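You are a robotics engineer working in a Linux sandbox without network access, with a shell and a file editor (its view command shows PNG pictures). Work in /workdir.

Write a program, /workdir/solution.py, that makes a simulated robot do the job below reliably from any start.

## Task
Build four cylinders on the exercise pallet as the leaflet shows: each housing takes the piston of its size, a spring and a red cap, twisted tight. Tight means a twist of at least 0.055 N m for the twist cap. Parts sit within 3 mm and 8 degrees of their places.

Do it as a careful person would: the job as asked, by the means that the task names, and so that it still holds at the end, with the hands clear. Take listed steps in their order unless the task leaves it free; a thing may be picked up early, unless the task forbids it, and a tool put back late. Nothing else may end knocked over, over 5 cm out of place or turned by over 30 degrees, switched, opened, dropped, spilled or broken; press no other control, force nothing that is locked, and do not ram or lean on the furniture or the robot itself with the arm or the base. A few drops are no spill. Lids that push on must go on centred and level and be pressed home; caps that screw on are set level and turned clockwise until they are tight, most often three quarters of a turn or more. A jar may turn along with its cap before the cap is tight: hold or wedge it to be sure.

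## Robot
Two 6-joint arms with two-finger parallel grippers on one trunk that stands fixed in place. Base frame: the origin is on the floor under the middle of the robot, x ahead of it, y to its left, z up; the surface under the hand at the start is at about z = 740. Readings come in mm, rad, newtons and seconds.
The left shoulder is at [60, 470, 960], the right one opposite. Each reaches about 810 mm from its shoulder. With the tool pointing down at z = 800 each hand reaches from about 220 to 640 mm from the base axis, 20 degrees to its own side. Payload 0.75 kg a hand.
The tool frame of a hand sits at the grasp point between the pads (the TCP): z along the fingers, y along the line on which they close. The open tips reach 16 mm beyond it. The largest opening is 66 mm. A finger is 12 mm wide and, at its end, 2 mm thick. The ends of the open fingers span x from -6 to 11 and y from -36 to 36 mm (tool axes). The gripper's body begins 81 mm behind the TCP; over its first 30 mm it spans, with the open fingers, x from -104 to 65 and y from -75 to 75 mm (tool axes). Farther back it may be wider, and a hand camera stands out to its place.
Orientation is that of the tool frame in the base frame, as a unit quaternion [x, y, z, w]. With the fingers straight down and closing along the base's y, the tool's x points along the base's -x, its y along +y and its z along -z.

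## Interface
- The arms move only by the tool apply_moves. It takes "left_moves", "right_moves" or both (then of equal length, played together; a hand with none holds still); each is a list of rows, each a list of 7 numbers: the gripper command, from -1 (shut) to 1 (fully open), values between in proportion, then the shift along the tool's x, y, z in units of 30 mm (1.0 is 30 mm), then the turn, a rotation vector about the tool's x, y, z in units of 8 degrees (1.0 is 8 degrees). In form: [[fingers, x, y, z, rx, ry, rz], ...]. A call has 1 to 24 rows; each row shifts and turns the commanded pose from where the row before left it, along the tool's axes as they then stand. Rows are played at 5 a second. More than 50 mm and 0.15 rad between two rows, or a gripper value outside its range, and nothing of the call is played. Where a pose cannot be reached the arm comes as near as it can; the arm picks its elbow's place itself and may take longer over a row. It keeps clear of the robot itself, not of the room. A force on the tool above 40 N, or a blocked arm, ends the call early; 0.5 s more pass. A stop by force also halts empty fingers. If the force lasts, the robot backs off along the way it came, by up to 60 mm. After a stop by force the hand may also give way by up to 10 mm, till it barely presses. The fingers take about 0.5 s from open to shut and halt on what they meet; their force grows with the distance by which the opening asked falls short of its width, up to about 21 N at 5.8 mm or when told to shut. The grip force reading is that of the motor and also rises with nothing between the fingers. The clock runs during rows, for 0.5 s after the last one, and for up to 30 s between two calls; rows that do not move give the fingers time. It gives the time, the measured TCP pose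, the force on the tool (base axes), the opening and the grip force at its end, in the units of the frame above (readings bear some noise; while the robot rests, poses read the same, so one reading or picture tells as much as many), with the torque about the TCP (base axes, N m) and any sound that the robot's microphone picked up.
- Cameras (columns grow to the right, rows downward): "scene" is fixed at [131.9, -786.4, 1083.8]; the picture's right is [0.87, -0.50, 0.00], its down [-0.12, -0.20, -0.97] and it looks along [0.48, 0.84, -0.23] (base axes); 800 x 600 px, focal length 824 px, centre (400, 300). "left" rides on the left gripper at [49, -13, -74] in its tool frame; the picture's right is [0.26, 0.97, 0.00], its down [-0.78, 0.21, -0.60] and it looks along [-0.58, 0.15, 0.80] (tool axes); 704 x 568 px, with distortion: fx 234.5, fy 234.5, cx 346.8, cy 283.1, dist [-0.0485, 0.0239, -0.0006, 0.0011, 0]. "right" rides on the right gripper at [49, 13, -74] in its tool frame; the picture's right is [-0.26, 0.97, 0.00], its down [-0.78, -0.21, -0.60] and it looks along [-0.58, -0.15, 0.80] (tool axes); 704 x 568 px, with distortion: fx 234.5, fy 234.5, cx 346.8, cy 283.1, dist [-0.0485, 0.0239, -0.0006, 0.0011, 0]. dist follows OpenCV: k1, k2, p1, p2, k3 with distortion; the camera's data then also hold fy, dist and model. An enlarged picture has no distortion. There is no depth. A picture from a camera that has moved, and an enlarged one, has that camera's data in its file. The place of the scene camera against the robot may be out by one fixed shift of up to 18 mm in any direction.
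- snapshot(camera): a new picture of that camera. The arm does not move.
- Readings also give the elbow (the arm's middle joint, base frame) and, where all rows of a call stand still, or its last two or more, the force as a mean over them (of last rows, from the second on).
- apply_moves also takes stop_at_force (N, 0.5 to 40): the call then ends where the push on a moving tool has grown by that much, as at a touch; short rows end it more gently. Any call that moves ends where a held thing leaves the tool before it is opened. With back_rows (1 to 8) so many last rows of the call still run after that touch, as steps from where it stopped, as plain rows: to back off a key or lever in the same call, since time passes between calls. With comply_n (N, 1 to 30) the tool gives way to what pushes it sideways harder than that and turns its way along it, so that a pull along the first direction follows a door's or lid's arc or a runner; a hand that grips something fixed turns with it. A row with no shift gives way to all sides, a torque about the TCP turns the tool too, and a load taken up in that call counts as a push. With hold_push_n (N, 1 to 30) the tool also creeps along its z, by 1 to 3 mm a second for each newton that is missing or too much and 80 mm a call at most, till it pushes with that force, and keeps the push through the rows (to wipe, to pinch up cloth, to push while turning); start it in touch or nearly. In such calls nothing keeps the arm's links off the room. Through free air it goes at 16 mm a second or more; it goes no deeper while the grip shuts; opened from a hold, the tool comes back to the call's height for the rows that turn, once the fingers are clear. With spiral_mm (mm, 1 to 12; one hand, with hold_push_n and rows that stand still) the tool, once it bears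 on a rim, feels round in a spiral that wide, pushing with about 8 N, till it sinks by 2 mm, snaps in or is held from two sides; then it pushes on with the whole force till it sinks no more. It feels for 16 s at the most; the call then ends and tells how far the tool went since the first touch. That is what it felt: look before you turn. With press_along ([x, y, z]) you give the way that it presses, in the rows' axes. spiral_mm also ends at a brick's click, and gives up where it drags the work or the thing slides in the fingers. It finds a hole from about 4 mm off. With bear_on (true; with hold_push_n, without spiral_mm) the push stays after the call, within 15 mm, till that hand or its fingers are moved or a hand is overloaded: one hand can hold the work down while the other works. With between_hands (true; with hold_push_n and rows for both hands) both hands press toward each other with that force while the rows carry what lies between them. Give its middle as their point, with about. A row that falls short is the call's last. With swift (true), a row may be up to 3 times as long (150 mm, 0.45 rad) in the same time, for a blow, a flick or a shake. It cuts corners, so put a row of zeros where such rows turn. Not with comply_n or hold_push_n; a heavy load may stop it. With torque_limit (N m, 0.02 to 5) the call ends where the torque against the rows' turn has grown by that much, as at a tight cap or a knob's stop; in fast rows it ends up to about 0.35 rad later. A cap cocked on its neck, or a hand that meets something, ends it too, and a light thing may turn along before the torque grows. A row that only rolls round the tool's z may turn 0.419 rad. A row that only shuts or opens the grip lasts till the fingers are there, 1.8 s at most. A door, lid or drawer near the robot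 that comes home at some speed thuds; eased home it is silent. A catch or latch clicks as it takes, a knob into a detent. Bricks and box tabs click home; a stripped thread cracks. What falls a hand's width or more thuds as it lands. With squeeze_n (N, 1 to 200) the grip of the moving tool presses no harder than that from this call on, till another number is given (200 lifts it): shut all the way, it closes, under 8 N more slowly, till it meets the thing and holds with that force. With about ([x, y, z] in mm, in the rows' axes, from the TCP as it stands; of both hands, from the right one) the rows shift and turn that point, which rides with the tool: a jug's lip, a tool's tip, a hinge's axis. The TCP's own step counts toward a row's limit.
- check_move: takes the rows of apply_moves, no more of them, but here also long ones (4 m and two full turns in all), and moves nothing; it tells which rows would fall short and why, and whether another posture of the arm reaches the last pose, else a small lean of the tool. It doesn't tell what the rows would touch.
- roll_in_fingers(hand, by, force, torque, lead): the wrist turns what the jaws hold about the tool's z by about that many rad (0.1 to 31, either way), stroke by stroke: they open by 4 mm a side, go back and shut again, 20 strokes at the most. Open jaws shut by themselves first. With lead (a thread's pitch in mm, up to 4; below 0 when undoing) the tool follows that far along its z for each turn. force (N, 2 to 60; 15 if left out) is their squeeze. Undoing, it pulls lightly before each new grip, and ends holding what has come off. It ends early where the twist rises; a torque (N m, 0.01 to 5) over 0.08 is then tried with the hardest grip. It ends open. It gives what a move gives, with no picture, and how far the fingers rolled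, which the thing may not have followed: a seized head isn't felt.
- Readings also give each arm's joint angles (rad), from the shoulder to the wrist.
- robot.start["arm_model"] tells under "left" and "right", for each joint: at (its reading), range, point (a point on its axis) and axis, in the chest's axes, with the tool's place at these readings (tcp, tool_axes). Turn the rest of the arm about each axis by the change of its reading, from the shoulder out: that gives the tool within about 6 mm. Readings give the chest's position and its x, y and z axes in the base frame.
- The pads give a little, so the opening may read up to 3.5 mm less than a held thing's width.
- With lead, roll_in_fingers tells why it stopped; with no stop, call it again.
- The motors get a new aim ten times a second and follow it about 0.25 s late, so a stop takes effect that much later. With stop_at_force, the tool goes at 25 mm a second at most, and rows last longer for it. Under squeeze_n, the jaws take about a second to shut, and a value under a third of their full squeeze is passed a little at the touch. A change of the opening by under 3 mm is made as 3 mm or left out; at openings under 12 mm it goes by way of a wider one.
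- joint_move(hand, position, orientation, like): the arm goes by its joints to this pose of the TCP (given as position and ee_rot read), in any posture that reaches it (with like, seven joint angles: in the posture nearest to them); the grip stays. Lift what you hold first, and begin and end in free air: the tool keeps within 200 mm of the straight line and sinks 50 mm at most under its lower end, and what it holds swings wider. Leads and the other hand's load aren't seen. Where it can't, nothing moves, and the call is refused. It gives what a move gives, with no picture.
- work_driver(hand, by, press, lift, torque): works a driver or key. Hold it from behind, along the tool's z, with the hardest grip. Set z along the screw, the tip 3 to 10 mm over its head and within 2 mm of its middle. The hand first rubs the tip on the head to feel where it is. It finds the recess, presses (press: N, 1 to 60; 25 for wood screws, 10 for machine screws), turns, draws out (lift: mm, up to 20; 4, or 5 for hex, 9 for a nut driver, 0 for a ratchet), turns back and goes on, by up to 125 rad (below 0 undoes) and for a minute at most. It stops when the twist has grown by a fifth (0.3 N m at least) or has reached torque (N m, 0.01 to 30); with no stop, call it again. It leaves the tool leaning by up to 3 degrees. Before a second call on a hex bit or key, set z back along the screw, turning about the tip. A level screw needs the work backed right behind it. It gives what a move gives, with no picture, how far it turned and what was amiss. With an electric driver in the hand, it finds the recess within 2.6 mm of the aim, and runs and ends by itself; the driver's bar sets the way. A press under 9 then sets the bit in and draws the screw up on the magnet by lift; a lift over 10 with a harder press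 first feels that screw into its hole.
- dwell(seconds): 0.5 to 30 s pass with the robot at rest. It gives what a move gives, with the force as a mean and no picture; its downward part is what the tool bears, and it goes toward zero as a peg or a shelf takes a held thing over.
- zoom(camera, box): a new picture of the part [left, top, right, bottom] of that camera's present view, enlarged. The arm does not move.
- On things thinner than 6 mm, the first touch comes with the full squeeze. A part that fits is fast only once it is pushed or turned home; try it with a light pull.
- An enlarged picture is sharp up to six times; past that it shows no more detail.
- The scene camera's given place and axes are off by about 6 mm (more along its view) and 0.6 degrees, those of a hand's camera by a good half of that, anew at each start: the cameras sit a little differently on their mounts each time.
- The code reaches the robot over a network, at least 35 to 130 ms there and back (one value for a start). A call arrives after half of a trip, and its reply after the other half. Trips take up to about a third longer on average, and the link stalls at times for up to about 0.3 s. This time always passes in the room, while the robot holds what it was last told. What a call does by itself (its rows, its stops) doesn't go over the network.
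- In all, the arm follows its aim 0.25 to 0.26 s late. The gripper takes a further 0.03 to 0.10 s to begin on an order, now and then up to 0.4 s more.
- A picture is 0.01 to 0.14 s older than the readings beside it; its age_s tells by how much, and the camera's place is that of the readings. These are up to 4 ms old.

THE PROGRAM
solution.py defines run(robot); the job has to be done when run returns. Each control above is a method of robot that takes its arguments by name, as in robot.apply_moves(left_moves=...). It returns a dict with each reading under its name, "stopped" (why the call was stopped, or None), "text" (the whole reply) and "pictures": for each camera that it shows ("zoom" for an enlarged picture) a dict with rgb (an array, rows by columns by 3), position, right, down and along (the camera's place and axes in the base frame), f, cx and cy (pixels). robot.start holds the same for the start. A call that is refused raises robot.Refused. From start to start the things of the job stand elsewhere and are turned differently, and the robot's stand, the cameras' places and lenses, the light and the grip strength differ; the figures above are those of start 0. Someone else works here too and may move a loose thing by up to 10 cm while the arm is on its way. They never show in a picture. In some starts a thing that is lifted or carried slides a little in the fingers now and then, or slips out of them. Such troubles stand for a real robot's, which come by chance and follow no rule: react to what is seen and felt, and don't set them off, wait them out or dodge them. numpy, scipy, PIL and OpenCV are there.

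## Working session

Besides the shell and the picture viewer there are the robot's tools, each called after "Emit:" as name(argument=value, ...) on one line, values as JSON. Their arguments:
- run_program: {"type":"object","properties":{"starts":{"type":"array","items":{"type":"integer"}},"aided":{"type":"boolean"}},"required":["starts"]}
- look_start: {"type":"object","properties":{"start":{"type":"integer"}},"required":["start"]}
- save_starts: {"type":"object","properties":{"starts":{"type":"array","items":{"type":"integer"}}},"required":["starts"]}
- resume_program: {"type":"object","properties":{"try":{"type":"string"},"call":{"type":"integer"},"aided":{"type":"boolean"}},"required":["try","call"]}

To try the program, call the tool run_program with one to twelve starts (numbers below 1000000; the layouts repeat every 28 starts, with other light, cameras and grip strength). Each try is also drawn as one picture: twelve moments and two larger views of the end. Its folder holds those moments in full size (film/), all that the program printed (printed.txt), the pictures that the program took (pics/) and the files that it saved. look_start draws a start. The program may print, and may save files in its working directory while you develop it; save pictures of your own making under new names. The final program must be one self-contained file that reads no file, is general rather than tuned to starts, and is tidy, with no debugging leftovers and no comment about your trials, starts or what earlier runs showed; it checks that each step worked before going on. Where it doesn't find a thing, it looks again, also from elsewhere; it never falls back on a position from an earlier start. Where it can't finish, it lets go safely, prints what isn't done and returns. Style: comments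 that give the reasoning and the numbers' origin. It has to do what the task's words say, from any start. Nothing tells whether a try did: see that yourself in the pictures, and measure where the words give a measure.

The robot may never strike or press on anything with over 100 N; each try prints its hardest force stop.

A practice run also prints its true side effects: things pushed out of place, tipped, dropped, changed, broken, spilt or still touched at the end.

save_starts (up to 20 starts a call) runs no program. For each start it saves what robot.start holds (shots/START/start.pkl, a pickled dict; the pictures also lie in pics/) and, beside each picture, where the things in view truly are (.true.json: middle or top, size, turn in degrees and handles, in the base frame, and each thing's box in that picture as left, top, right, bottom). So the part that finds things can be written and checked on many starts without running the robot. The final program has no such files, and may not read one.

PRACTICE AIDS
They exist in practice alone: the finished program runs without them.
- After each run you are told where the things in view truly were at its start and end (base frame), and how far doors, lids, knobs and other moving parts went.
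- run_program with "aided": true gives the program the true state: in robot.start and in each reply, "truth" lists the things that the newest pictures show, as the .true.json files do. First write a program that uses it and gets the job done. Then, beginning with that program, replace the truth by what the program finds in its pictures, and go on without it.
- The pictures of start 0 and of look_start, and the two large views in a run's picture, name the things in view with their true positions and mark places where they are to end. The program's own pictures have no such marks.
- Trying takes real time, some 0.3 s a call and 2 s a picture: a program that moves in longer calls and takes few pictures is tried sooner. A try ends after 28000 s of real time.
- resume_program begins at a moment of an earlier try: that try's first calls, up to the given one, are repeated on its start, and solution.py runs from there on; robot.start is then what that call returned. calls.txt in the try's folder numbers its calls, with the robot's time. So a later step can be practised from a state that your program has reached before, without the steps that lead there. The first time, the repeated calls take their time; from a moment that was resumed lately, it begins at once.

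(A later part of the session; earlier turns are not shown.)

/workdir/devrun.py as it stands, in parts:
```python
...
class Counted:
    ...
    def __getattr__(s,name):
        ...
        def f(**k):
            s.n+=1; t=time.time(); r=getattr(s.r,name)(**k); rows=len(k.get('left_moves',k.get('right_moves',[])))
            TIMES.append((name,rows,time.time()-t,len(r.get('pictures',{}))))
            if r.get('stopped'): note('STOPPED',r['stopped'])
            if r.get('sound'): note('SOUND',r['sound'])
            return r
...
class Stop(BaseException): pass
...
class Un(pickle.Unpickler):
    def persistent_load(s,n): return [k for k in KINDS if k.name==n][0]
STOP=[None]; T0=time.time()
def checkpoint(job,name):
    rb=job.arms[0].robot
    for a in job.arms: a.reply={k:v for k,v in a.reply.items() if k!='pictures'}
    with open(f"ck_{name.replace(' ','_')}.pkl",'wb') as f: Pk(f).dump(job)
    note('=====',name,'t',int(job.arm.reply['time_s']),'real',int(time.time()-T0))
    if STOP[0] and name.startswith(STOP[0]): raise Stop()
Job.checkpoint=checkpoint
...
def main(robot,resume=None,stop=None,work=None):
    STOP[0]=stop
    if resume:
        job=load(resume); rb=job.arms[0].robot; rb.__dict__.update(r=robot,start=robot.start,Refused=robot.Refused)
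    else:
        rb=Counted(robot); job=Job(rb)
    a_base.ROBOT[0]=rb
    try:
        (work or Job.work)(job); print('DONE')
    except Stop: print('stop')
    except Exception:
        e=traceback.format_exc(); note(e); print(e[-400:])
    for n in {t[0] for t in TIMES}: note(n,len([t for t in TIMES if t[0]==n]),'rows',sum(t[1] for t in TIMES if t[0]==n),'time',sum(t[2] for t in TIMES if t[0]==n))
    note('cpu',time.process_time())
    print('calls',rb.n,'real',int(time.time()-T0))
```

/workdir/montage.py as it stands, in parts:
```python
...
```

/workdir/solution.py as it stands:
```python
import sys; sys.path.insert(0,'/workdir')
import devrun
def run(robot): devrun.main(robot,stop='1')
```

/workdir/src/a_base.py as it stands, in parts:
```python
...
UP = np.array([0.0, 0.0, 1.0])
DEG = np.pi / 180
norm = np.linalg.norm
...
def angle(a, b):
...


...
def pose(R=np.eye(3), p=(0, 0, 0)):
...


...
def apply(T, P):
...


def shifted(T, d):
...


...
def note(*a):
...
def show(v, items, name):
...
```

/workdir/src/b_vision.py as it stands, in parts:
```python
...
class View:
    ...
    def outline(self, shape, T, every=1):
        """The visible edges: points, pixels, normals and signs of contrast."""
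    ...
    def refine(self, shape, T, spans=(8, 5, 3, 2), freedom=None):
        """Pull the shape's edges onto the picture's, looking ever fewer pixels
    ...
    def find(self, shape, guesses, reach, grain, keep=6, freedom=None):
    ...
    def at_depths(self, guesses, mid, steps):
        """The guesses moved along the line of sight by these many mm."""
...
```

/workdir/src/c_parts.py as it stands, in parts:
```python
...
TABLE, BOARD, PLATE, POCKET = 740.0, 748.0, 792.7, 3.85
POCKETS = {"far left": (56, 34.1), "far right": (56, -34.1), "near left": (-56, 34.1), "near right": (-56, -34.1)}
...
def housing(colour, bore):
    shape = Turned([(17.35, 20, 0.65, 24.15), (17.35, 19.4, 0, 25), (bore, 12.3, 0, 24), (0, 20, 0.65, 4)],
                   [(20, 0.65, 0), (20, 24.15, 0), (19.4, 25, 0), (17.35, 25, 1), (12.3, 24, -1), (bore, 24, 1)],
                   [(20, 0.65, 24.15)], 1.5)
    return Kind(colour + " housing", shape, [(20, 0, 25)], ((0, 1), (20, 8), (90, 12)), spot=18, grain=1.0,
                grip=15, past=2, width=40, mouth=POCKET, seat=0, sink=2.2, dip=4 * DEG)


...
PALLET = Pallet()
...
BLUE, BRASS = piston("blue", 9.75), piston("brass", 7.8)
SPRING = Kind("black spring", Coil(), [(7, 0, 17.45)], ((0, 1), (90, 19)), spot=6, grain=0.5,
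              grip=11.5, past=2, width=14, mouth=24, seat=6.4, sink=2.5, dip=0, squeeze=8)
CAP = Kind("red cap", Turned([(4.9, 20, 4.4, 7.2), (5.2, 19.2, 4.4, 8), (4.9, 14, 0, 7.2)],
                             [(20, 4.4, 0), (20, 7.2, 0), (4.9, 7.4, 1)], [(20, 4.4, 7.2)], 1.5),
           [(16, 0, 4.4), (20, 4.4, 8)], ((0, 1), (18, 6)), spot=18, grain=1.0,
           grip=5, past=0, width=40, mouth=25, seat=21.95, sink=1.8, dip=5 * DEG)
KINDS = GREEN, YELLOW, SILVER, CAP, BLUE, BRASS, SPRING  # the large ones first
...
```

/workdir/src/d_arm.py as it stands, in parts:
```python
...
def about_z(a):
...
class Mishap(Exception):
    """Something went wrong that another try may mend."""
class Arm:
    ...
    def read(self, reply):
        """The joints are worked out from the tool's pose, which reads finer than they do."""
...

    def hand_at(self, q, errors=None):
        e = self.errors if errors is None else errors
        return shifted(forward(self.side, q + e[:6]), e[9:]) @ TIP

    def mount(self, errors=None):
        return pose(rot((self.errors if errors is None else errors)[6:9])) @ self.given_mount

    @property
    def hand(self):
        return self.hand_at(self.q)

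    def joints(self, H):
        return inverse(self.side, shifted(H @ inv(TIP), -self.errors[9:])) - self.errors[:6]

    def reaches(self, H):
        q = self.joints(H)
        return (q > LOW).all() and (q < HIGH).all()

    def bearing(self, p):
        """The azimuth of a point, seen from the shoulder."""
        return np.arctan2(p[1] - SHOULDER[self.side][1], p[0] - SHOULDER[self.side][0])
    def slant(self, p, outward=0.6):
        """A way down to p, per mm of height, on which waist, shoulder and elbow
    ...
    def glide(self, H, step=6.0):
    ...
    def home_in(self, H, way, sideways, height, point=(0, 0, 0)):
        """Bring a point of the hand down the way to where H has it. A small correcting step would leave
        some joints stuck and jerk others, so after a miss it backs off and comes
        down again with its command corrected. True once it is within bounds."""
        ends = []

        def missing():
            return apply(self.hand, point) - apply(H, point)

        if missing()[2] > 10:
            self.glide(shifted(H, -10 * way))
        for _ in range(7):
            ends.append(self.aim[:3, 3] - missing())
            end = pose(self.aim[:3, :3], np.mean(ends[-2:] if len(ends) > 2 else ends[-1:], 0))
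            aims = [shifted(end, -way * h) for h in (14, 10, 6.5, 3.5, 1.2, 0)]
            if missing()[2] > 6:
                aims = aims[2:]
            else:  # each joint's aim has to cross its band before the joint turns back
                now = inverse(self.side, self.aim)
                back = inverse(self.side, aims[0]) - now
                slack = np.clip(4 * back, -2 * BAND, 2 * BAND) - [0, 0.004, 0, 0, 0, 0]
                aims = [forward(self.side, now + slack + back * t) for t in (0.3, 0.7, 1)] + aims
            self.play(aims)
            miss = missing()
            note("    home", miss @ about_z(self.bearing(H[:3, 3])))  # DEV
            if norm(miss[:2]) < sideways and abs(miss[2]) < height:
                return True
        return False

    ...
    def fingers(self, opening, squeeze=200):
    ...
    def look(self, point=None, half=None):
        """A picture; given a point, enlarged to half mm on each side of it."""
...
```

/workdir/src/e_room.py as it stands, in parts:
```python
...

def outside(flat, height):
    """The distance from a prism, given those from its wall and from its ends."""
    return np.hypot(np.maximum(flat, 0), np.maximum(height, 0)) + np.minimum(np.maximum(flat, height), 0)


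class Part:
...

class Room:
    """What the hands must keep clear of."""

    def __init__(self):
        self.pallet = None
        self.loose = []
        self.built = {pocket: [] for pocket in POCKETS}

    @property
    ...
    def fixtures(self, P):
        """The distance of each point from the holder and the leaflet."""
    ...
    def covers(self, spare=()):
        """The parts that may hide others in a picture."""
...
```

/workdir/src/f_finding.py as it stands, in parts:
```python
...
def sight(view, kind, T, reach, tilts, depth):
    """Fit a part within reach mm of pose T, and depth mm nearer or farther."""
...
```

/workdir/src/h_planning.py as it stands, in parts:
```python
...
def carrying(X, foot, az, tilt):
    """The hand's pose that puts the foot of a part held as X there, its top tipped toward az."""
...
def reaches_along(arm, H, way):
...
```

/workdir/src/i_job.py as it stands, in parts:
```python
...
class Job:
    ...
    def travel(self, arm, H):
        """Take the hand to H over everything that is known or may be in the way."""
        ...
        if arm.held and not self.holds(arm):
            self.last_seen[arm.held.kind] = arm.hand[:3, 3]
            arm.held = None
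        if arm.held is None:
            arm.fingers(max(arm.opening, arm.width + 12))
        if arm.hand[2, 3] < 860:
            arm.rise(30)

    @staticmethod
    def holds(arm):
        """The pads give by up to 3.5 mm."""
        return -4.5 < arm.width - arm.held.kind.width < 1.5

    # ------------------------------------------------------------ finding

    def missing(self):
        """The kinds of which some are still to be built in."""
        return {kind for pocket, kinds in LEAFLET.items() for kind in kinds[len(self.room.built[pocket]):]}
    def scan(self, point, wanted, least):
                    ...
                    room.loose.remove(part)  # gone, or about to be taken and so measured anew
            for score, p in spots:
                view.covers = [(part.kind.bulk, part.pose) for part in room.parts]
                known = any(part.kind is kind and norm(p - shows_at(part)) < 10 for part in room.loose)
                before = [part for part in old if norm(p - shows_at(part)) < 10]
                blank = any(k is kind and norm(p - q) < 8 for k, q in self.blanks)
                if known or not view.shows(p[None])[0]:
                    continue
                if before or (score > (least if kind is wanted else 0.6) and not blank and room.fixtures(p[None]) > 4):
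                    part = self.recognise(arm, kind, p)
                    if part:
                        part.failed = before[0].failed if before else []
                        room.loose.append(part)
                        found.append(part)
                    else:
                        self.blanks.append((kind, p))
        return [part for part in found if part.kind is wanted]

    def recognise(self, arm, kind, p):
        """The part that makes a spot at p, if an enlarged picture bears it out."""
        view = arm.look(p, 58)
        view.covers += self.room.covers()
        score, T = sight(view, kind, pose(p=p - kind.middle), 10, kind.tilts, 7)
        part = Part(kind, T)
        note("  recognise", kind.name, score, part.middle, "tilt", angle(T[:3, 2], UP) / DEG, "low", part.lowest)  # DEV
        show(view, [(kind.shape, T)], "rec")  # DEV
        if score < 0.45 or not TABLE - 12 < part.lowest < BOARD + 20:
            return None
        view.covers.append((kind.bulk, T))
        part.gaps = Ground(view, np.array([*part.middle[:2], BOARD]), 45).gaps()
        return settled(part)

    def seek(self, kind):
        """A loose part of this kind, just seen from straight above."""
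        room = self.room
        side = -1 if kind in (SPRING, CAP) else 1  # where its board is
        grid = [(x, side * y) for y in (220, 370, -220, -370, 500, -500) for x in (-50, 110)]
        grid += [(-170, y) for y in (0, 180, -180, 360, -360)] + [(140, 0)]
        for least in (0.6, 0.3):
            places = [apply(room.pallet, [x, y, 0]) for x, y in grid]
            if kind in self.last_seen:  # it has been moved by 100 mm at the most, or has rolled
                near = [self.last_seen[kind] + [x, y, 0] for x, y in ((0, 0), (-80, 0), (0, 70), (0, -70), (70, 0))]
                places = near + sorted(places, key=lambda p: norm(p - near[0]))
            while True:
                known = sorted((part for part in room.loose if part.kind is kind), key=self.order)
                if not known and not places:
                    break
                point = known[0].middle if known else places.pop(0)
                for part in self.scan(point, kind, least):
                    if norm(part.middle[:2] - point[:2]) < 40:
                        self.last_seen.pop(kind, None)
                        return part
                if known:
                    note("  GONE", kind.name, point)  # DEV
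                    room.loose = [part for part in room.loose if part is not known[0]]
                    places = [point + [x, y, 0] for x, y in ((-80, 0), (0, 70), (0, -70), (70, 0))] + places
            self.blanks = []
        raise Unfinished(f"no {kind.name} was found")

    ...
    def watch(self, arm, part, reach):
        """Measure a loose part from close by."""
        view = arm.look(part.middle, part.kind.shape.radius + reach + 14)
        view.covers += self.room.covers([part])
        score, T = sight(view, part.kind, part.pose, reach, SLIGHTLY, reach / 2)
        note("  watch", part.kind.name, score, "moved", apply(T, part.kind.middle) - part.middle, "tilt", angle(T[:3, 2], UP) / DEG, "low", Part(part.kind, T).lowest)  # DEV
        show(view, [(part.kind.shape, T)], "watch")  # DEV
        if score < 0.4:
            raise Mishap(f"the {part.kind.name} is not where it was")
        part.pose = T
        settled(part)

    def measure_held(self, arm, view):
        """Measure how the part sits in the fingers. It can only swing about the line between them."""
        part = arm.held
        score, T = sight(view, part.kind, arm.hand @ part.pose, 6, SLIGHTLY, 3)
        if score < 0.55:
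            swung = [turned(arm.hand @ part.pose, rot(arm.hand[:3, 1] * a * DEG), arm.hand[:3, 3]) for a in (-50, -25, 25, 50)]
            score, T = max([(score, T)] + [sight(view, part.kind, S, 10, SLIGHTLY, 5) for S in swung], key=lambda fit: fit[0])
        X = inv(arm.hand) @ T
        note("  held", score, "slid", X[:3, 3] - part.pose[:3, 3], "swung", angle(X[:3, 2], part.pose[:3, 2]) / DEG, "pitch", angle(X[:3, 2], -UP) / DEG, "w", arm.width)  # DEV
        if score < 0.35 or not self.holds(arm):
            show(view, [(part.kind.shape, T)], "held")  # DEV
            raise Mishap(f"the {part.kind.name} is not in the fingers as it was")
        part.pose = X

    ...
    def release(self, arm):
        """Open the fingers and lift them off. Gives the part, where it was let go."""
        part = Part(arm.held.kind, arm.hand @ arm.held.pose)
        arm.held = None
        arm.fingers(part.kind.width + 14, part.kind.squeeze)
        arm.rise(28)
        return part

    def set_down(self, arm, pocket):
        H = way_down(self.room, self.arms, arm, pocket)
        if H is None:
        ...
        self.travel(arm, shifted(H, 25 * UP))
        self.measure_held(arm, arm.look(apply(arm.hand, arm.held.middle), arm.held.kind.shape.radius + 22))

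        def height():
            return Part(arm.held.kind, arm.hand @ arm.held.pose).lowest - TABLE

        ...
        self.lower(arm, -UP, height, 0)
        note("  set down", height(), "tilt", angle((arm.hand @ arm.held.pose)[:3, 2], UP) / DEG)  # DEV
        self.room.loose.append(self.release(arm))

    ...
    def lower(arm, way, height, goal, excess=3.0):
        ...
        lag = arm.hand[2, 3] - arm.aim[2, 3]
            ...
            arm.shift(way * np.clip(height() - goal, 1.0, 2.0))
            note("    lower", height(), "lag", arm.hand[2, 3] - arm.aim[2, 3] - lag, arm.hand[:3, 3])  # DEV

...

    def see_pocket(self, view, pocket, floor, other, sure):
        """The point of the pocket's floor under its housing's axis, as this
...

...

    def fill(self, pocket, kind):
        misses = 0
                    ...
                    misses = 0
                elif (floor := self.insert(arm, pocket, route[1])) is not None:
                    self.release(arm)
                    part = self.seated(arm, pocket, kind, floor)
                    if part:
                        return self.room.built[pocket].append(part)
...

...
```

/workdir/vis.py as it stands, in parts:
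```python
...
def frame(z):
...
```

```bash
cd /workdir/runs/038_start17; python3 ../../montage.py ../../v/m.png 3 600 x0058_both.jpg x0068_both.jpg x0081_both.jpg x0140_both.jpg x0158_both.jpg x0169_both.jpg; grep -n "" ../039_start3/log.txt | sed -n '15,175p' | grep -v "recognise\|travel" | cut -d: -f2- | cut -c1-130
```

```text
#35 calibrated 0.34 [517.6  35.4 792.7] 0.10 [array([-0.8,  0.1,  0. ,  1.9,  1. ,  1. ,  0.6,  0.2,  0.1]), array([ 0.2,  0.1, -0
#35 ===== 0 far left t 64 real 65
#41  grasp left cost 0.25 lean 21.64 pitch 40.00 way [ 0.6 -0.1 -1. ] open 56
#44   watch silver housing 0.84 moved [ 1.2  0.8 -0.3] tilt 18.60 low 741.14
#46     home [-0.1 -0.3  0.5]
#47   watch silver housing 0.82 moved [-0.3 -0.5 -0.1] tilt 18.68 low 741.01
#48   shut miss [0.  0.3 0.6] w 38.50
#52   held 0.79 slid [ 0.7 -0.1 -0.4] swung 0.11 pitch 39.56 w 38.50
#52     pallet 0.71 [-0.6  0.4  0.5]
#54     home [-1.5  0.3 -1.1]
#55     home [ 1.7 -0.9  1.2]
#56     home [ 0.2 -0.9 -0.1]
#56   entry [ 0.2 -0.9 -0.1] tilt [ 4.  -0.2]
#57     lower 4.50 lag -0.00 [573.8  69.2 807.4]
#58     lower 2.29 lag -0.21 [574.2  69.1 805.2]
#59     lower 1.49 lag 1.20 [575.   68.5 804.4]
#60     lower 1.49 lag 2.49 [575.1  68.4 804.4]
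#61     lower 1.40 lag 3.70 [575.3  68.2 804.3]
#62   held 0.79 slid [ 0. -0. -0.] swung 0.04 pitch 39.58 w 38.50
#62     pallet 0.60 [ 0.4 -0.3  0.1]
#62   down [ 0.6 -0.1  1.3] sunk 2.51 tilt [ 3.9 -0.1]
#65     pallet 0.80 [-0.  -0.4 -0. ]
#65  seated? silver housing 0.73 [ 0.5 -0.5  0.3] tilt 0.24 n 381
#65 ===== 0 far right t 111 real 115
#70  grasp left cost 1.69 lean 40.00 pitch 40.00 way [ 0.6 -0.1 -1. ] open 56
#72   watch yellow housing 0.83 moved [ 0.3 -0.1 -0.6] tilt 0.28 low 748.82
#74     home [ 0.5 -0.   0.2]
#75   watch yellow housing 0.85 moved [-0.3  0.6 -0.1] tilt 0.26 low 748.73
#76   shut miss [ 0.6 -0.8  0.3] w 38.70
#79   held 0.83 slid [-0.6 -0.   0.4] swung 0.50 pitch 39.73 w 38.70
#79     pallet 0.57 [-0.3 -0.  -0.2]
#81     home [ 0.2 -0.3  0.3]
#81   entry [ 0.2 -0.3  0.3] tilt [ 4.3 -0. ]
#82     lower 5.01 lag 0.10 [574.2  -0.6 807.4]
#83     lower 2.51 lag -0.40 [575.   -0.9 804.9]
#84     lower 2.01 lag 1.50 [575.8  -1.4 804.4]
#85     lower 1.91 lag 3.22 [576.3  -1.7 804.3]
#86   held 0.84 slid [ 0.2 -0.  -0.3] swung 0.13 pitch 39.86 w 38.70
#86     pallet 0.39 [0.2 0.9 0.7]
#86   down [ 1.1 -1.1  1.3] sunk 2.53 tilt [4.5 0.1]
#89     pallet 0.43 [-0.6  0.2  0.3]
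#89  seated? yellow housing 0.76 [ 0.5 -2.  -0.4] tilt 0.19 n 390
#94   GONE yellow housing [573.4   0.5 801.8]
#98 LAG left [ -1.4 -31.4  55.7   2.1 -27.2   0.5] [-0.6  1.   0.5  0.   1.4  0.1]
#107 LAG right [  0.  -24.2  45.8  -1.  -27.1  -3.6] [ 0.7  1.   0.5 -0.   1.1 -0. ]
```

View /workdir/v/m.png

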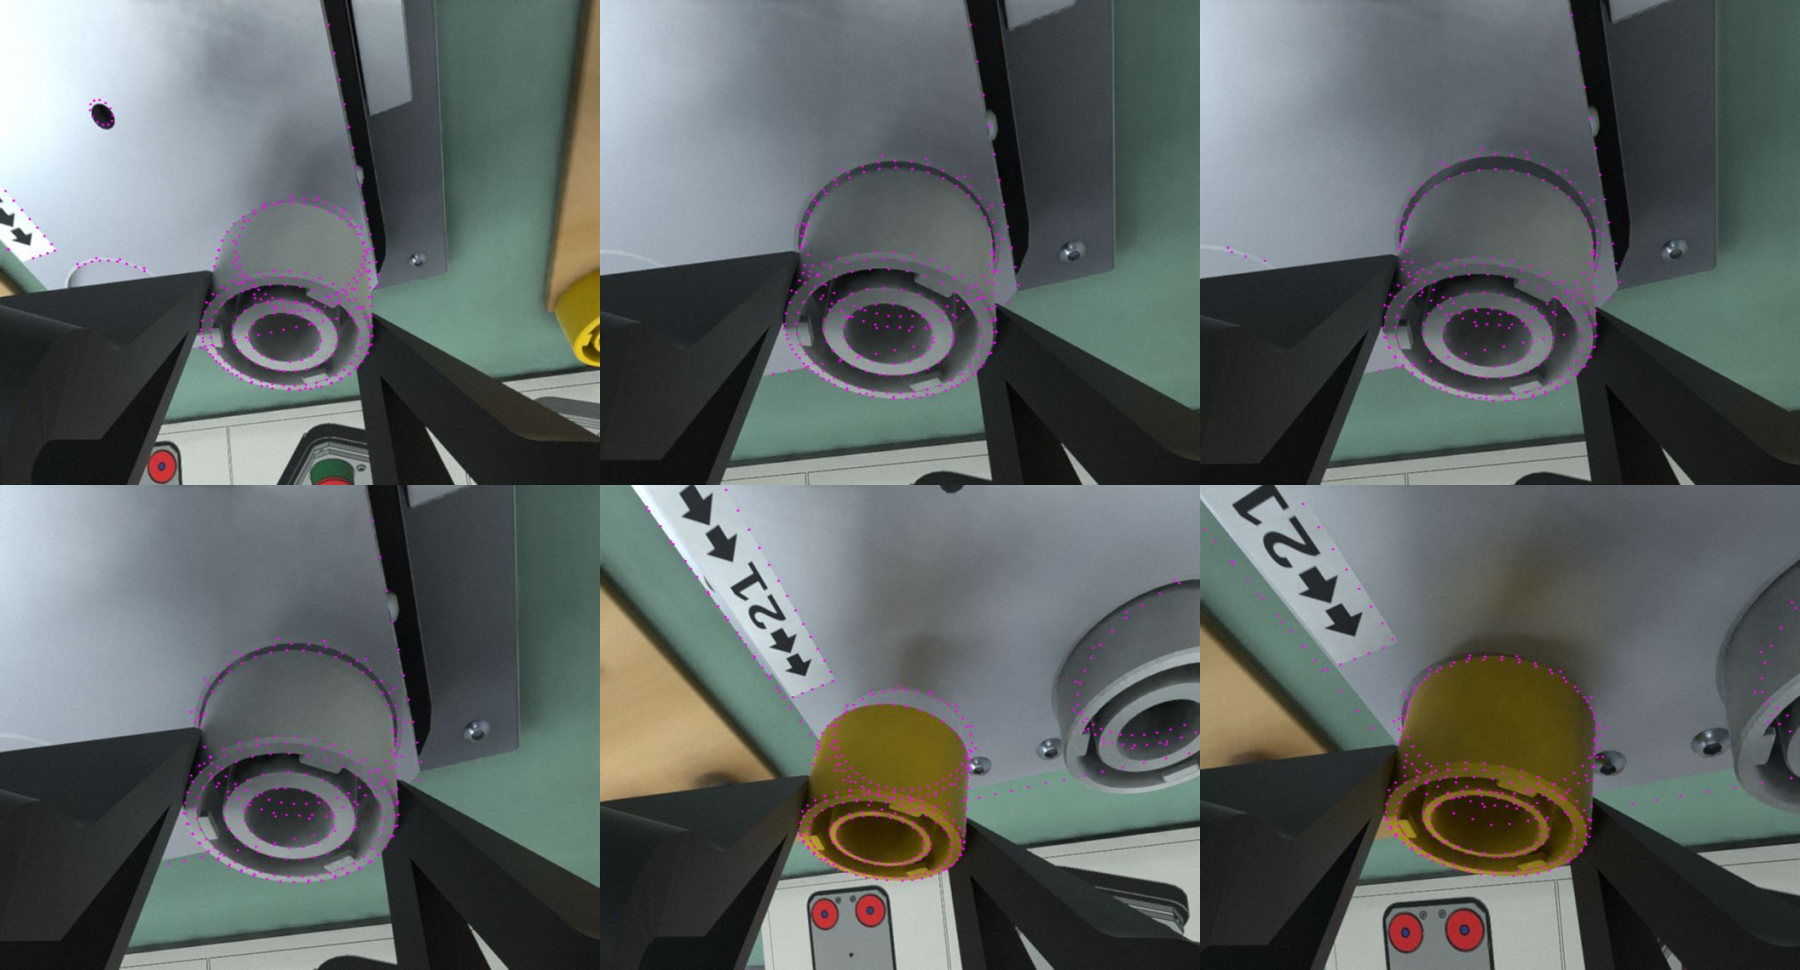

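```bash
cd /workdir; python3 - <<'E'
p='src/i_job.py'; s=open(p).read()
a=s.index('    def see_pocket'); b=s.index('    def fill')
new='''    def see_pocket(self, arm, pocket, other):
        """The point of the pocket's floor under its housing's axis, as a picture from here has it:
        the arm's remaining errors of 1 to 2 mm then cancel. The part other may hide some of it."""
        room, floor = self.room, self.room.floor(pocket)
        if room.built[pocket]:  # the housing has 0.7 mm of play in its pocket
            housing = room.built[pocket][0]
            view = arm.look(floor + 18 * UP, 40)
            view.covers += [(other.kind.bulk, other.pose)] + room.covers([housing])
            shape, T = housing.kind.shape, pose(p=floor)
            score, T = view.find(shape, view.at_depths([T], housing.kind.middle, (-2, 0, 2)), 3, 0.5, freedom=3)
            seen = T[:3, 3]
        else:
            view = arm.look((floor + 2 * room.pallet[:3, 3]) / 3, 95)
            view.covers += [(part.kind.bulk, part.pose) for part in [other] + room.parts]
            shape = PALLET  # DEV
            score, T = view.refine(PALLET, room.pallet, (8, 5, 3, 2))
            seen = apply(T, [*POCKETS[pocket], -POCKET])
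        note("    pocket", score, seen - floor, "n", len(view.last[0]))  # DEV
        show(view, [(shape, T)], "pocket")  # DEV
        return seen if score > 0.45 and norm(seen - floor) < 4.5 else floor

    def insert(self, arm, pocket, az):
        """Bring the held part in on a slant with its outer edge low: that edge
        goes in first, and the far wall then guides the rest. True if it is in."""
        kind, floor = arm.held.kind, self.room.floor(pocket)
        way = arm.slant(floor)
        drop = kind.hull[0][0] * np.sin(kind.dip)  # of the outer edge below the foot's middle
        centred = kind.mouth - drop  # the foot's height as the inner edge goes in
        entry = UP * centred - way * (2 * drop + 1.4)
        if kind is SPRING:  # it has to pass over the rod first
            entry = UP * (kind.mouth + 5) - 0.8 * (way + UP)
        axes = about_z(az)  # DEV

        def foot():
            return arm.load.pose[:3, 3] - floor

        self.travel(arm, carrying(arm.held.pose, floor + entry - 22 * way, az, kind.dip))
        self.measure_held(arm)
        floor = self.see_pocket(arm, pocket, arm.load)
        H = carrying(arm.held.pose, floor + entry, az, kind.dip)
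        if not reaches_along(arm, H, way):
            return False  # the part has swung in the fingers
        arm.home_in(H, way, 1.0, 1.2, point=arm.held.pose[:3, 3])
        note("  entry", (foot() - entry) @ axes, "tilt", arm.load.pose[:2, 2] @ axes[:2, :2] / DEG)  # DEV
        self.axes, self.foot = axes, foot  # DEV
        if kind is not SPRING:
            self.lower(arm, way, lambda: foot()[2], centred)
        self.lower(arm, -UP + 0.3 * (way + UP), lambda: foot()[2], max(kind.mouth - kind.sink - 2, kind.seat + drop), 2.5)
        self.measure_held(arm)
        note("  down", foot() @ axes, "sunk", kind.mouth - foot()[2], "tilt", arm.load.pose[:2, 2] @ axes[:2, :2] / DEG)  # DEV
        self.axes = self.foot = None  # DEV
        return kind.mouth - foot()[2] > kind.sink and norm(foot()[:2]) < 3

    def seated(self, arm, pocket, kind):
        """The part in its place, if the picture shows it there."""
        room = self.room
        home = Part(kind, pose(p=room.floor(pocket) + UP * kind.seat))
        seat = pose(p=self.see_pocket(arm, pocket, home) + UP * kind.seat)
        view = arm.look(home.middle, 40)
        view.covers += room.covers()
        if kind.seat in (0, CAP.seat):
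            score, T = sight(view, kind, seat, 5, ((0, 1), (6, 6)), 2)
        else:
            score, T = view.find(kind.shape, [seat @ pose(about_z(k * np.pi / 6)) for k in range(12 if kind is SPRING else 1)], 2, 0.3, freedom=2)
        off = T[:3, 3] - seat[:3, 3]
        note(" seated?", kind.name, score, off, "tilt", angle(T[:3, 2], UP) / DEG, "n", len(view.outline(kind.shape, T)[0]))  # DEV
        show(view, [(kind.shape, T)], "seated")  # DEV
        if kind in (SPRING, BLUE, BRASS) or (score > 0.4 and norm(off[:2]) < 3 and abs(off[2]) < 1.8 and angle(T[:3, 2], UP) < 2.5 * DEG):
            return home
        self.room.loose.append(Part(kind, T))
        return None

'''
s=s[:a]+new+s[b:]
s=s.replace('''                elif (floor := self.insert(arm, pocket, route[1])) is not None:
                    self.release(arm)
                    part = self.seated(arm, pocket, kind, floor)
''','''                elif self.insert(arm, pocket, route[1]):
                    self.release(arm)
                    part = self.seated(arm, pocket, kind)
''')
s=s.replace('''    def measure_held(self, arm, view):
        """Measure how the part sits in the fingers. It can only swing about the line between them."""
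        part = arm.held
''','''    def measure_held(self, arm):
        """Measure how the part sits in the fingers. It can only swing about the line between them."""
        part = arm.held
        view = arm.look(arm.load.middle, part.kind.shape.radius + 24)
        view.covers += self.room.covers()
''')
s=s.replace('''        if score < 0.35 or not self.holds(arm):
            show(view, [(part.kind.shape, T)], "held")  # DEV
''','''        show(view, [(part.kind.shape, T)], "held")  # DEV
        if score < 0.35 or not self.holds(arm):
''')
s=s.replace("self.measure_held(arm, arm.look(apply(arm.hand, arm.held.middle), arm.held.kind.shape.radius + 22))","self.measure_held(arm)")
s=s.replace("Part(arm.held.kind, arm.hand @ arm.held.pose).lowest","arm.load.lowest").replace("part = Part(arm.held.kind, arm.hand @ arm.held.pose)\n","part = arm.load\n").replace("(arm.hand @ arm.held.pose)[:3, 2]","arm.load.pose[:3, 2]")
s=s.replace('''    @staticmethod
    def lower(arm, way''','''    def lower(self, arm, way''').replace('''arm.hand[2, 3] - arm.aim[2, 3] - lag, arm.hand[:3, 3])  # DEV''','''arm.hand[2, 3] - arm.aim[2, 3] - lag, self.foot() @ self.axes if getattr(self, "foot", None) else "")  # DEV''')
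s=s.replace('''                if before or (score > (least if kind is wanted else 0.6) and not blank and room.fixtures(p[None]) > 4):
''','''                # Many things look like a spring from afar, so unwanted ones count only where they may be in the way.
                worth = score > least if kind is wanted else score > 0.6 and (kind is not SPRING or norm(p - point) < 60)
                if before or (worth and not blank and room.fixtures(p[None]) > 4):
''')
s=s.replace("        if score < 0.45 or not TABLE - 12","        if score < (0.4 if kind is SPRING else 0.57) or not TABLE - 12")
s=s.replace('''        side = -1 if kind in (SPRING, CAP) else 1  # where its board is
''','''        for part in room.loose:
            if part.kind is kind and part.lowest > PLATE - 10:  # it has just missed its place
                return part
        side = -1 if kind in (SPRING, CAP) else 1  # where its board is
''')
s=s.replace('''        if score < 0.4:
            raise Mishap(f"the {part.kind.name} is not where it was")
''','''        if score < 0.4:
            self.room.loose.remove(part)
            self.last_seen[part.kind] = part.middle
            raise Mishap(f"the {part.kind.name} is not where it was")
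''')
open(p,'w').write(s)
p='src/d_arm.py'; s=open(p).read()
s=s.replace('''    def joints(self, H):''','''    @property
    def load(self):
        """The held part, in the base frame."""
        return Part(self.held.kind, self.hand @ self.held.pose)

    def joints(self, H):''')
old=s[s.index("        ends = []\n"):s.index("            aims = [shifted(end, -way * h)")]
new='''
        def missing():
            return apply(self.hand, point) - apply(H, point)

        if missing()[2] > 10:
            self.glide(shifted(H, -10 * way))
        for _ in range(7):
            # A good part of each miss is chance, so it is corrected by two thirds.
            end = shifted(self.aim, -missing() * (1 if missing()[2] > 6 else 0.67))
'''
s=s.replace("\n"+old,new)
# Part moves ahead of the arm
q='src/e_room.py'; r=open(q).read()
a=r.index('def outside'); b=r.index('class Room')
open('src/c_parts.py','a').write('\n\n'+r[a:b].rstrip()+'\n')
open(q,'w').write(r[:a]+r[b:])
open(p,'w').write(s)
p='src/c_parts.py'; s=open(p).read()
s=s.replace("mouth=POCKET, seat=0, sink=2.2","mouth=POCKET, seat=0, sink=0.9").replace("seat=21.95, sink=1.8","seat=21.95, sink=0.8")
open(p,'w').write(s)
p='devrun.py'; s=open(p).read()
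s=s.replace("            s.n+=1; t=time.time();","            if s.n>LIMIT[0]: raise Stop()\n            s.n+=1; t=time.time();").replace("STOP=[None];","STOP=[None]; LIMIT=[10**6]; BUDGET=[110];")
s=s.replace("    if STOP[0] and name","    LIMIT[0]=rb.n+BUDGET[0]\n    if STOP[0] and name")
s=s.replace("    def persistent_load(s,n)","    def find_class(s,m,n): return super().find_class('i_job' if n=='Part' else m,n)\n    def persistent_load(s,n)")
s=s.replace("print(e[-400:])","print(e[-200:])")
open(p,'w').write(s)
E
sed -n '/def home_in/,/return False/p' src/d_arm.py
cat > go.sh <<'E'
#!/bin/bash
# go.sh [resume-run ck] stop
if [ $# -ge 3 ]; then R="resume='$1/ck_$2.pkl',"; grep "===== ${2//_/ }" runs/$1/log.txt; S=$3; else R=""; S=$1; fi
printf "import sys; sys.path.insert(0,'/workdir')\nimport devrun\ndef run(robot): devrun.main(robot,${R}stop='$S')\n" > /workdir/solution.py
cd /workdir; python3 -c "import devrun"
E
cat > lg.sh <<'E'
#!/bin/bash
d=$(ls -d /workdir/runs/${1}* | tail -1); grep -v "${2:-recognise\|travel}" $d/log.txt | cut -c1-${3:-140}
E
chmod +x go.sh lg.sh; ./go.sh 038_start17 0_far_left 2
```

```text
    def home_in(self, H, way, sideways, height, point=(0, 0, 0)):
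        """Bring a point of the hand down the way to where H has it. A small correcting step would leave
        some joints stuck and jerk others, so after a miss it backs off and comes
        down again with its command corrected. True once it is within bounds."""
        def missing():
            return apply(self.hand, point) - apply(H, point)

        if missing()[2] > 10:
            self.glide(shifted(H, -10 * way))
        for _ in range(7):
            # A good part of each miss is chance, so it is corrected by two thirds.
            end = shifted(self.aim, -missing() * (1 if missing()[2] > 6 else 0.67))
            aims = [shifted(end, -way * h) for h in (14, 10, 6.5, 3.5, 1.2, 0)]
            if missing()[2] > 6:
                aims = aims[2:]
            else:  # each joint's aim has to cross its band before the joint turns back
                now = inverse(self.side, self.aim)
                back = inverse(self.side, aims[0]) - now
                slack = np.clip(4 * back, -2 * BAND, 2 * BAND) - [0, 0.004, 0, 0, 0, 0]
                aims = [forward(self.side, now + slack + back * t) for t in (0.3, 0.7, 1)] + aims
            self.play(aims)
            miss = missing()
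            note("    home", miss @ about_z(self.bearing(H[:3, 3])))  # DEV
            if norm(miss[:2]) < sideways and abs(miss[2]) < height:
                return True
        return False
#36 ===== 0 far left t 60 real 56
```

Emit:
resume_program(try="038_start17", call=36)

```text
start 17: the program ran to its end; ended at 392 s after 247 calls; force stops 0; side effects: cy piston is still touched; picture: runs/040_start17/film.png
truly, at the start (base frame, mm): narrow housing middle [634.0, 345.0, 760.0], turned -45.0 degrees; narrow piston middle [482.0, 318.0, 760.0], turned -82.0 degrees; piston spring middle [481.0, -115.0, 756.0], turned 17.0 degrees; wide housing middle [664.0, 236.0, 760.0], turned -171.0 degrees; wide piston middle [525.0, 482.0, 760.0], turned -93.0 degrees; piston spring middle [680.0, -275.0, 747.0], turned -90.0 degrees; wide housing middle [637.0, 436.0, 760.0], turned -42.0 degrees; wide piston middle [593.0, 280.0, 760.0], turned -134.0 degrees; piston spring middle [497.0, -209.0, 756.0], turned 129.0 degrees; wide housing middle [453.0, 386.0, 758.0], turned 128.0 degrees; wide piston middle [475.0, 466.0, 760.0], turned 62.0 degrees; piston spring middle [445.0, -297.0, 747.0], turned 91.0 degrees; twist cap middle [610.0, -76.0, 762.0], turned -90.0 degrees; twist cap middle [610.0, -145.0, 762.0], turned -65.0 degrees; twist cap middle [610.0, -215.0, 762.0], turned -40.0 degrees; twist cap middle [610.0, -285.0, 762.0], turned -15.0 degrees
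truly, at the end (base frame, mm): narrow housing middle [577.0, 118.0, 801.0], turned -64.0 degrees; narrow piston middle [572.0, 119.0, 838.0], turned -146.0 degrees; piston spring middle [481.0, -115.0, 756.0], turned 17.0 degrees; wide housing middle [576.0, 50.0, 801.0], turned 180.0 degrees; piston spring middle [680.0, -275.0, 747.0], turned -90.0 degrees; wide housing middle [465.0, 50.0, 801.0], turned -73.0 degrees; wide piston middle [593.0, 280.0, 760.0], turned -134.0 degrees; piston spring middle [497.0, -209.0, 756.0], turned 129.0 degrees; wide housing middle [465.0, 119.0, 801.0], turned -93.0 degrees; piston spring middle [445.0, -297.0, 747.0], turned 91.0 degrees; twist cap middle [610.0, -76.0, 762.0], turned -90.0 degrees; twist cap middle [610.0, -145.0, 762.0], turned -65.0 degrees; twist cap middle [610.0, -215.0, 762.0], turned -40.0 degrees; twist cap middle [610.0, -285.0, 762.0], turned -15.0 degrees; exercise pallet middle [521.0, 84.0, 772.0], turned -90.0 degrees; pallet fixture middle [520.0, 85.0, 755.0], turned -90.0 degrees
stop
calls 283 real 422
```

```bash
cd /workdir; ./lg.sh 040
```

```text
#36 ===== 0 far left t 60 real 38
#49  grasp left cost 0.18 lean 20.00 pitch 20.00 way [ 0.6  0.1 -1. ] open 56
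#51   watch silver housing 0.83 moved [-0.5  0.9 -0.7] tilt 0.36 low 749.18
#53     home [-0.   0.1  0.3]
#54   watch silver housing 0.77 moved [ 0.2  0.3 -0.7] tilt 0.25 low 748.52
#55   shut miss [-0.2 -0.1  1. ] w 38.80
#58   held 0.66 slid [-0.6  0.1  0.1] swung 0.40 pitch 19.59 w 38.80
#59     pocket 0.74 [-0.4  0.6  0.3] n 268
#61     home [ 0.5 -0.4 -0.3]
#61   entry [ 0.5 -0.4 -0.3] tilt [4.  0.1]
#62     lower 4.87 lag 0.50 [-0.8 -0.8  4.9]
#63     lower 2.38 lag 0.00 [-0.  -0.6  2.4]
#64     lower 2.28 lag 0.90 [ 0.1 -0.6  2.3]
#65     lower 2.08 lag 1.70 [ 0.1 -0.4  2.1]
#66     lower 1.98 lag 2.60 [ 0.2 -0.4  2. ]
#67   held 0.72 slid [ 0.1 -0.1 -0.1] swung 0.15 pitch 19.71 w 38.80
#67   down [ 0.1 -0.4  2.1] sunk 1.79 tilt [4.1 0.2]
#70     pocket 0.66 [-0.3  0.8  0.3] n 284
#71  seated? silver housing 0.69 [-0.4 -0.2  0.6] tilt 0.16 n 389
#71 ===== 0 far right t 94 real 86
#75  grasp left cost 0.49 lean 30.00 pitch 30.00 way [ 0.6 -0.  -1. ] open 56
#77   watch yellow housing 0.83 moved [-0.3  1.  -0.5] tilt 0.30 low 748.74
#79     home [-0.8 -0.3  0.4]
#80   watch yellow housing 0.84 moved [-0.1  0.2 -0.7] tilt 0.24 low 748.07
#81   shut miss [-0.7 -0.3  1.1] w 38.60
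#84   held 0.83 slid [-0.8  0.1 -0.3] swung 0.45 pitch 30.19 w 38.60
#85     pocket 0.47 [-1.5  0.9 -0.4] n 223
#87     home [0.8 0.1 0.1]
#87   entry [0.8 0.1 0.1] tilt [ 3.5 -0.2]
#88     lower 4.71 lag -0.00 [-1.  -0.6  4.7]
#89     lower 1.82 lag -0.89 [1.3 0.2 1.8]
#90     lower 1.82 lag 1.00 [1.3 0.2 1.8]
#91     lower 1.42 lag 1.60 [1.3 0.2 1.4]
#92   held 0.82 slid [ 0.1 -0.  -0.2] swung 0.08 pitch 30.27 w 38.60
#92   down [1.2 0.2 1.5] sunk 2.32 tilt [ 3.6 -0.2]
#95     pocket 0.57 [-0.5  0.3 -0.8] n 122
#96  seated? yellow housing 0.79 [ 0.2 -0.1  0.9] tilt 0.22 n 400
#96 ===== 0 near left t 120 real 120
#101  grasp left cost 0.62 lean 7.12 pitch 25.00 way [ 0.6  0.1 -1. ] open 56
#104   watch green housing 0.78 moved [-0.8  0.2 -1.5] tilt 17.43 low 740.20
#106     home [-0.2 -0.5 -0.3]
#107   watch green housing 0.80 moved [-0.3  0.  -0.4] tilt 17.24 low 739.84
#108   shut miss [-0.  -0.5  0.1] w 38.60
#112   held 0.81 slid [ 0.9  0.  -0.5] swung 0.27 pitch 24.57 w 38.80
#113     pocket 0.84 [ 1.4 -0.3 -0.2] n 170
#115     home [ 0.1  0.1 -0.4]
#115   entry [ 0.1  0.1 -0.4] tilt [ 4.  -0.2]
#116     lower 4.01 lag -0.20 [-0.8  0.   4. ]
#117     lower 2.82 lag 0.17 [-0.6  0.2  2.8]
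#118     lower 1.53 lag -0.12 [0.2 0.1 1.5]
#119   held 0.78 slid [ 0.1 -0.1 -0.1] swung 0.15 pitch 24.69 w 38.60
#119   down [ 0.  -0.   1.6] sunk 2.23 tilt [ 4.1 -0. ]
#122     pocket 0.62 [-0.7  1.1  3.4] n 324
#123  seated? green housing 0.81 [ 2.2 -1.8 -3. ] tilt 0.20 n 400
#123  grasp left cost 0.18 lean 19.97 pitch 20.02 way [ 0.6 -0.2 -1. ] open 56
#125   watch green housing 0.79 moved [ 0.4 -0.3 -0. ] tilt 0.27 low 789.14
#127     home [-0.3 -0.3  0.5]
#128   watch green housing 0.78 moved [-0.   0.3 -0.2] tilt 0.23 low 789.01
#129   shut miss [-0.5 -0.3  0.6] w 38.60
#132   held 0.75 slid [0.3 0.  0.2] swung 0.46 pitch 20.33 w 38.60
#133     pocket 0.75 [-1.5 -0.1  2.1] n 173
#135     home [1.1 0.3 1.5]
#136     home [-0.3  0.6  0.4]
#136   entry [-0.3  0.6  0.4] tilt [ 4.1 -0.1]
#137     lower 5.21 lag 0.16 [-1.6  0.6  5.2]
#138     lower 2.90 lag -0.15 [-0.9  1.   2.9]
#139     lower 1.71 lag -0.34 [-0.   1.7  1.7]
#140     lower 1.49 lag 0.79 [1.2 1.4 1.5]
#141   held 0.74 slid [ 0.  -0.1 -0. ] swung 0.25 pitch 20.33 w 38.60
#141   down [1.2 1.3 1.5] sunk 2.34 tilt [3.9 0.1]
#144     pocket 0.74 [ 0.4 -0.6  0.6] n 293
#145  seated? green housing 0.74 [ 0.2  0.7 -0.1] tilt 0.11 n 399
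#145 ===== 0 near right t 181 real 194
#148  grasp left cost 0.23 lean 20.00 pitch 20.00 way [ 0.6  0.2 -1. ] open 56
#150   watch green housing 0.78 moved [ 0.1  0.5 -0.2] tilt 0.49 low 749.05
#152     home [2.  0.5 0.7]
#153     home [ 0.1 -0.   1.3]
#154   watch green housing 0.75 moved [-0.7  0.2 -0.4] tilt 0.23 low 748.72
#155   shut miss [ 0.8 -0.2  1.8] w 38.80
#158   held 0.77 slid [-0.9  0.1  0.1] swung 0.48 pitch 19.95 w 38.80
#159     pocket 0.67 [ 0.3  0.3 -1.4] n 136
#161     home [-1.6  1.1  0.1]
#162     home [-0.1 -0.  -0.3]
#162   entry [-0.1 -0.  -0.3] tilt [ 3.9 -0.4]
#163     lower 5.15 lag 0.80 [-0.1 -0.7  5.2]
#164     lower 2.55 lag 0.20 [ 0.3 -0.1  2.6]
#165     lower 2.53 lag 1.14 [ 1.5 -0.3  2.5]
#166     lower 2.53 lag 2.27 [ 1.6 -0.3  2.5]
#167     lower 2.43 lag 3.30 [ 1.7 -0.3  2.4]
#168   held 0.74 slid [ 0.1 -0.1 -0.1] swung 0.16 pitch 20.10 w 38.80
#168   down [ 1.5 -0.4  2.5] sunk 1.34 tilt [ 3.9 -0.2]
#171     pocket 0.73 [ 0.7 -1.  -1.1] n 218
#172  seated? green housing 0.78 [ 0.6 -0.6  1.1] tilt 0.06 n 399
#172 ===== 1 far left t 215 real 237
#175  grasp left cost 0.25 lean 25.00 pitch 25.00 way [ 0.6 -0.  -1. ] open 24.50
#178   watch brass piston 0.74 moved [ 1.7  0.2 -2.5] tilt 0.44 low 749.20
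#180     home [-0.2 -0.2 -0.2]
#181   watch brass piston 0.66 moved [ 0.3  0.2 -0.7] tilt 1.37 low 748.37
#182   shut miss [-0.6 -0.3  0.5] w 7.10
#186   held 0.42 slid [ 0.7 -0.3 -0.4] swung 18.04 pitch 8.51 w 7.10
#187     pocket 0.66 [-0.4 -0.3  0.2] n 280
#191   held 0.72 slid [-0.3  0.   0.3] swung 16.87 pitch 23.56 w 7.10
#193     lower 3.75 lag 0.70 
#194     lower 0.58 lag -0.47 
#195     lower 0.48 lag 0.43 
#196     lower 0.48 lag 1.43 
#197     lower 0.34 lag 2.30 
#198     lower 0.34 lag 3.29 
#198   set down 0.34 tilt 16.92
#204  grasp left cost 0.40 lean 25.00 pitch 25.00 way [ 0.5 -0.4 -1. ] open 24.50
#207   watch brass piston 0.76 moved [ 1.4 -0.2 -1.8] tilt 0.86 low 740.83
#209     home [ 0.8 -0.  -0.4]
#210   watch brass piston 0.64 moved [-0.3  0.  -1.2] tilt 1.23 low 739.63
#211   shut miss [ 0.8 -0.7  0.8] w 7.30
#216   held 0.49 slid [-0.2 -0.2 -0.5] swung 19.17 pitch 7.73 w 7.30
#217     pocket 0.65 [-0.6 -0.2  0.3] n 273
#221   held 0.68 slid [-0.  -0.   0.4] swung 17.65 pitch 23.16 w 7.30
#223     lower 2.75 lag -0.46 
#224     lower 1.32 lag 0.11 
#225     lower 0.61 lag 0.72 
#226     lower 0.51 lag 1.62 
#227     lower 0.51 lag 2.62 
#228     lower 0.51 lag 3.62 
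#228   set down 0.51 tilt 17.76
#233  grasp left cost 0.41 lean 25.00 pitch 25.00 way [ 0.5 -0.4 -1. ] open 24.50
#236   watch brass piston 0.76 moved [-0.3 -1.2 -1.9] tilt 0.74 low 740.52
#238     home [ 2.  -0.3 -0.4]
#239     home [1.8 0.7 0.1]
#240   watch brass piston 0.67 moved [-0.1  0.2 -0.7] tilt 1.29 low 739.73
#241   shut miss [ 1.7 -1.3  0.8] w 7.10
#245   held 0.48 slid [ 1.5 -1.  -3.2] swung 1.64 pitch 22.97 w 7.10
#246     pocket 0.59 [-0.  -0.5  1.9] n 181
#248     home [0.4 0.1 0.2]
#248   entry [0.4 0.1 0.2] tilt [8.  0.2]
#249     lower 26.89 lag 2.19 [-0.5 -0.8 26.9]
#250     lower 26.85 lag 4.17 [ 1.5 -0.6 26.9]
#251     lower 26.44 lag 1.60 [ 2.7 -0.4 26.4]
#252     lower 26.31 lag 3.47 [ 3.1 -0.3 26.3]
#253   held 0.71 slid [-1.7  0.7  2.8] swung 0.47 pitch 22.50 w 7.10
#253   down [ 5.5  0.3 24.1] sunk -0.10 tilt [7.  0.3]
#256   held 0.69 slid [-0.1  0.1  0.3] swung 0.15 pitch 22.63 w 7.10
#257     pocket 0.65 [ 0.1 -0.3  0.9] n 227
#259     home [0.  0.6 0.5]
#259   entry [0.  0.6 0.5] tilt [7.8 0.1]
#260     lower 25.56 lag 0.55 [-0.2 -0.1 25.6]
#261     lower 25.45 lag 2.45 [ 0.9 -0.2 25.5]
#262     lower 25.47 lag 4.47 [ 3.2  0.2 25.5]
#263     lower 25.25 lag 1.79 [ 4.6  0.1 25.3]
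#264     lower 25.15 lag 3.69 [ 4.6  0.1 25.2]
#265   held 0.70 slid [ 0.1  0.  -0.3] swung 0.25 pitch 22.51 w 7.10
#265   down [ 4.4  0.1 25.4] sunk -1.41 tilt [ 6.9 -0.2]
#268   held 0.65 slid [-0.1  0.   0.3] swung 0.31 pitch 22.80 w 7.10
#269     pocket 0.67 [ 0.6 -0.5  0.6] n 218
#271     home [-0.5 -0.4 -0.7]
#271   entry [-0.5 -0.4 -0.7] tilt [7.9 0.1]
#272     lower 23.33 lag -0.50 [-1.6 -0.  23.3]
#273     lower 22.83 lag 0.00 [-1.1 -0.1 22.8]
#274     lower 20.91 lag 0.08 [ 0.1  0.3 20.9]
#275     lower 20.90 lag 2.08 [ 0.7  0.2 20.9]
#276     lower 17.34 lag 0.50 [ 0.   0.3 17.3]
#277     lower 17.03 lag 1.20 [ 1.   0.4 17. ]
#278   held 0.50 slid [-3.9  1.5 12.5] swung 30.20 pitch 52.49 w 7.10
#278   down [7.9 1.7 5.9] sunk 18.12 tilt [34.6  6.9]
#281   held 0.69 slid [  4.   -1.4 -12.8] swung 30.74 pitch 22.35 w 7.10
#282     pocket 0.73 [-0.3 -1.3  0.9] n 295
#283 zoom 74 rows 0 time 78.60
#283 snapshot 9 rows 0 time 10.45
#283 apply_moves 164 rows 1053 time 276.61
#283 cpu 20.17
```

```bash
cd /workdir/runs/040_start17; python3 ../../montage.py ../../v/m.png 3 600 x0186_held.jpg x0216_held.jpg x0245_held.jpg x0278_held.jpg x0122_pocket.jpg x0133_pocket.jpg x0246_pocket.jpg x0257_pocket.jpg x0265_held.jpg
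```

```text
(no output)
```

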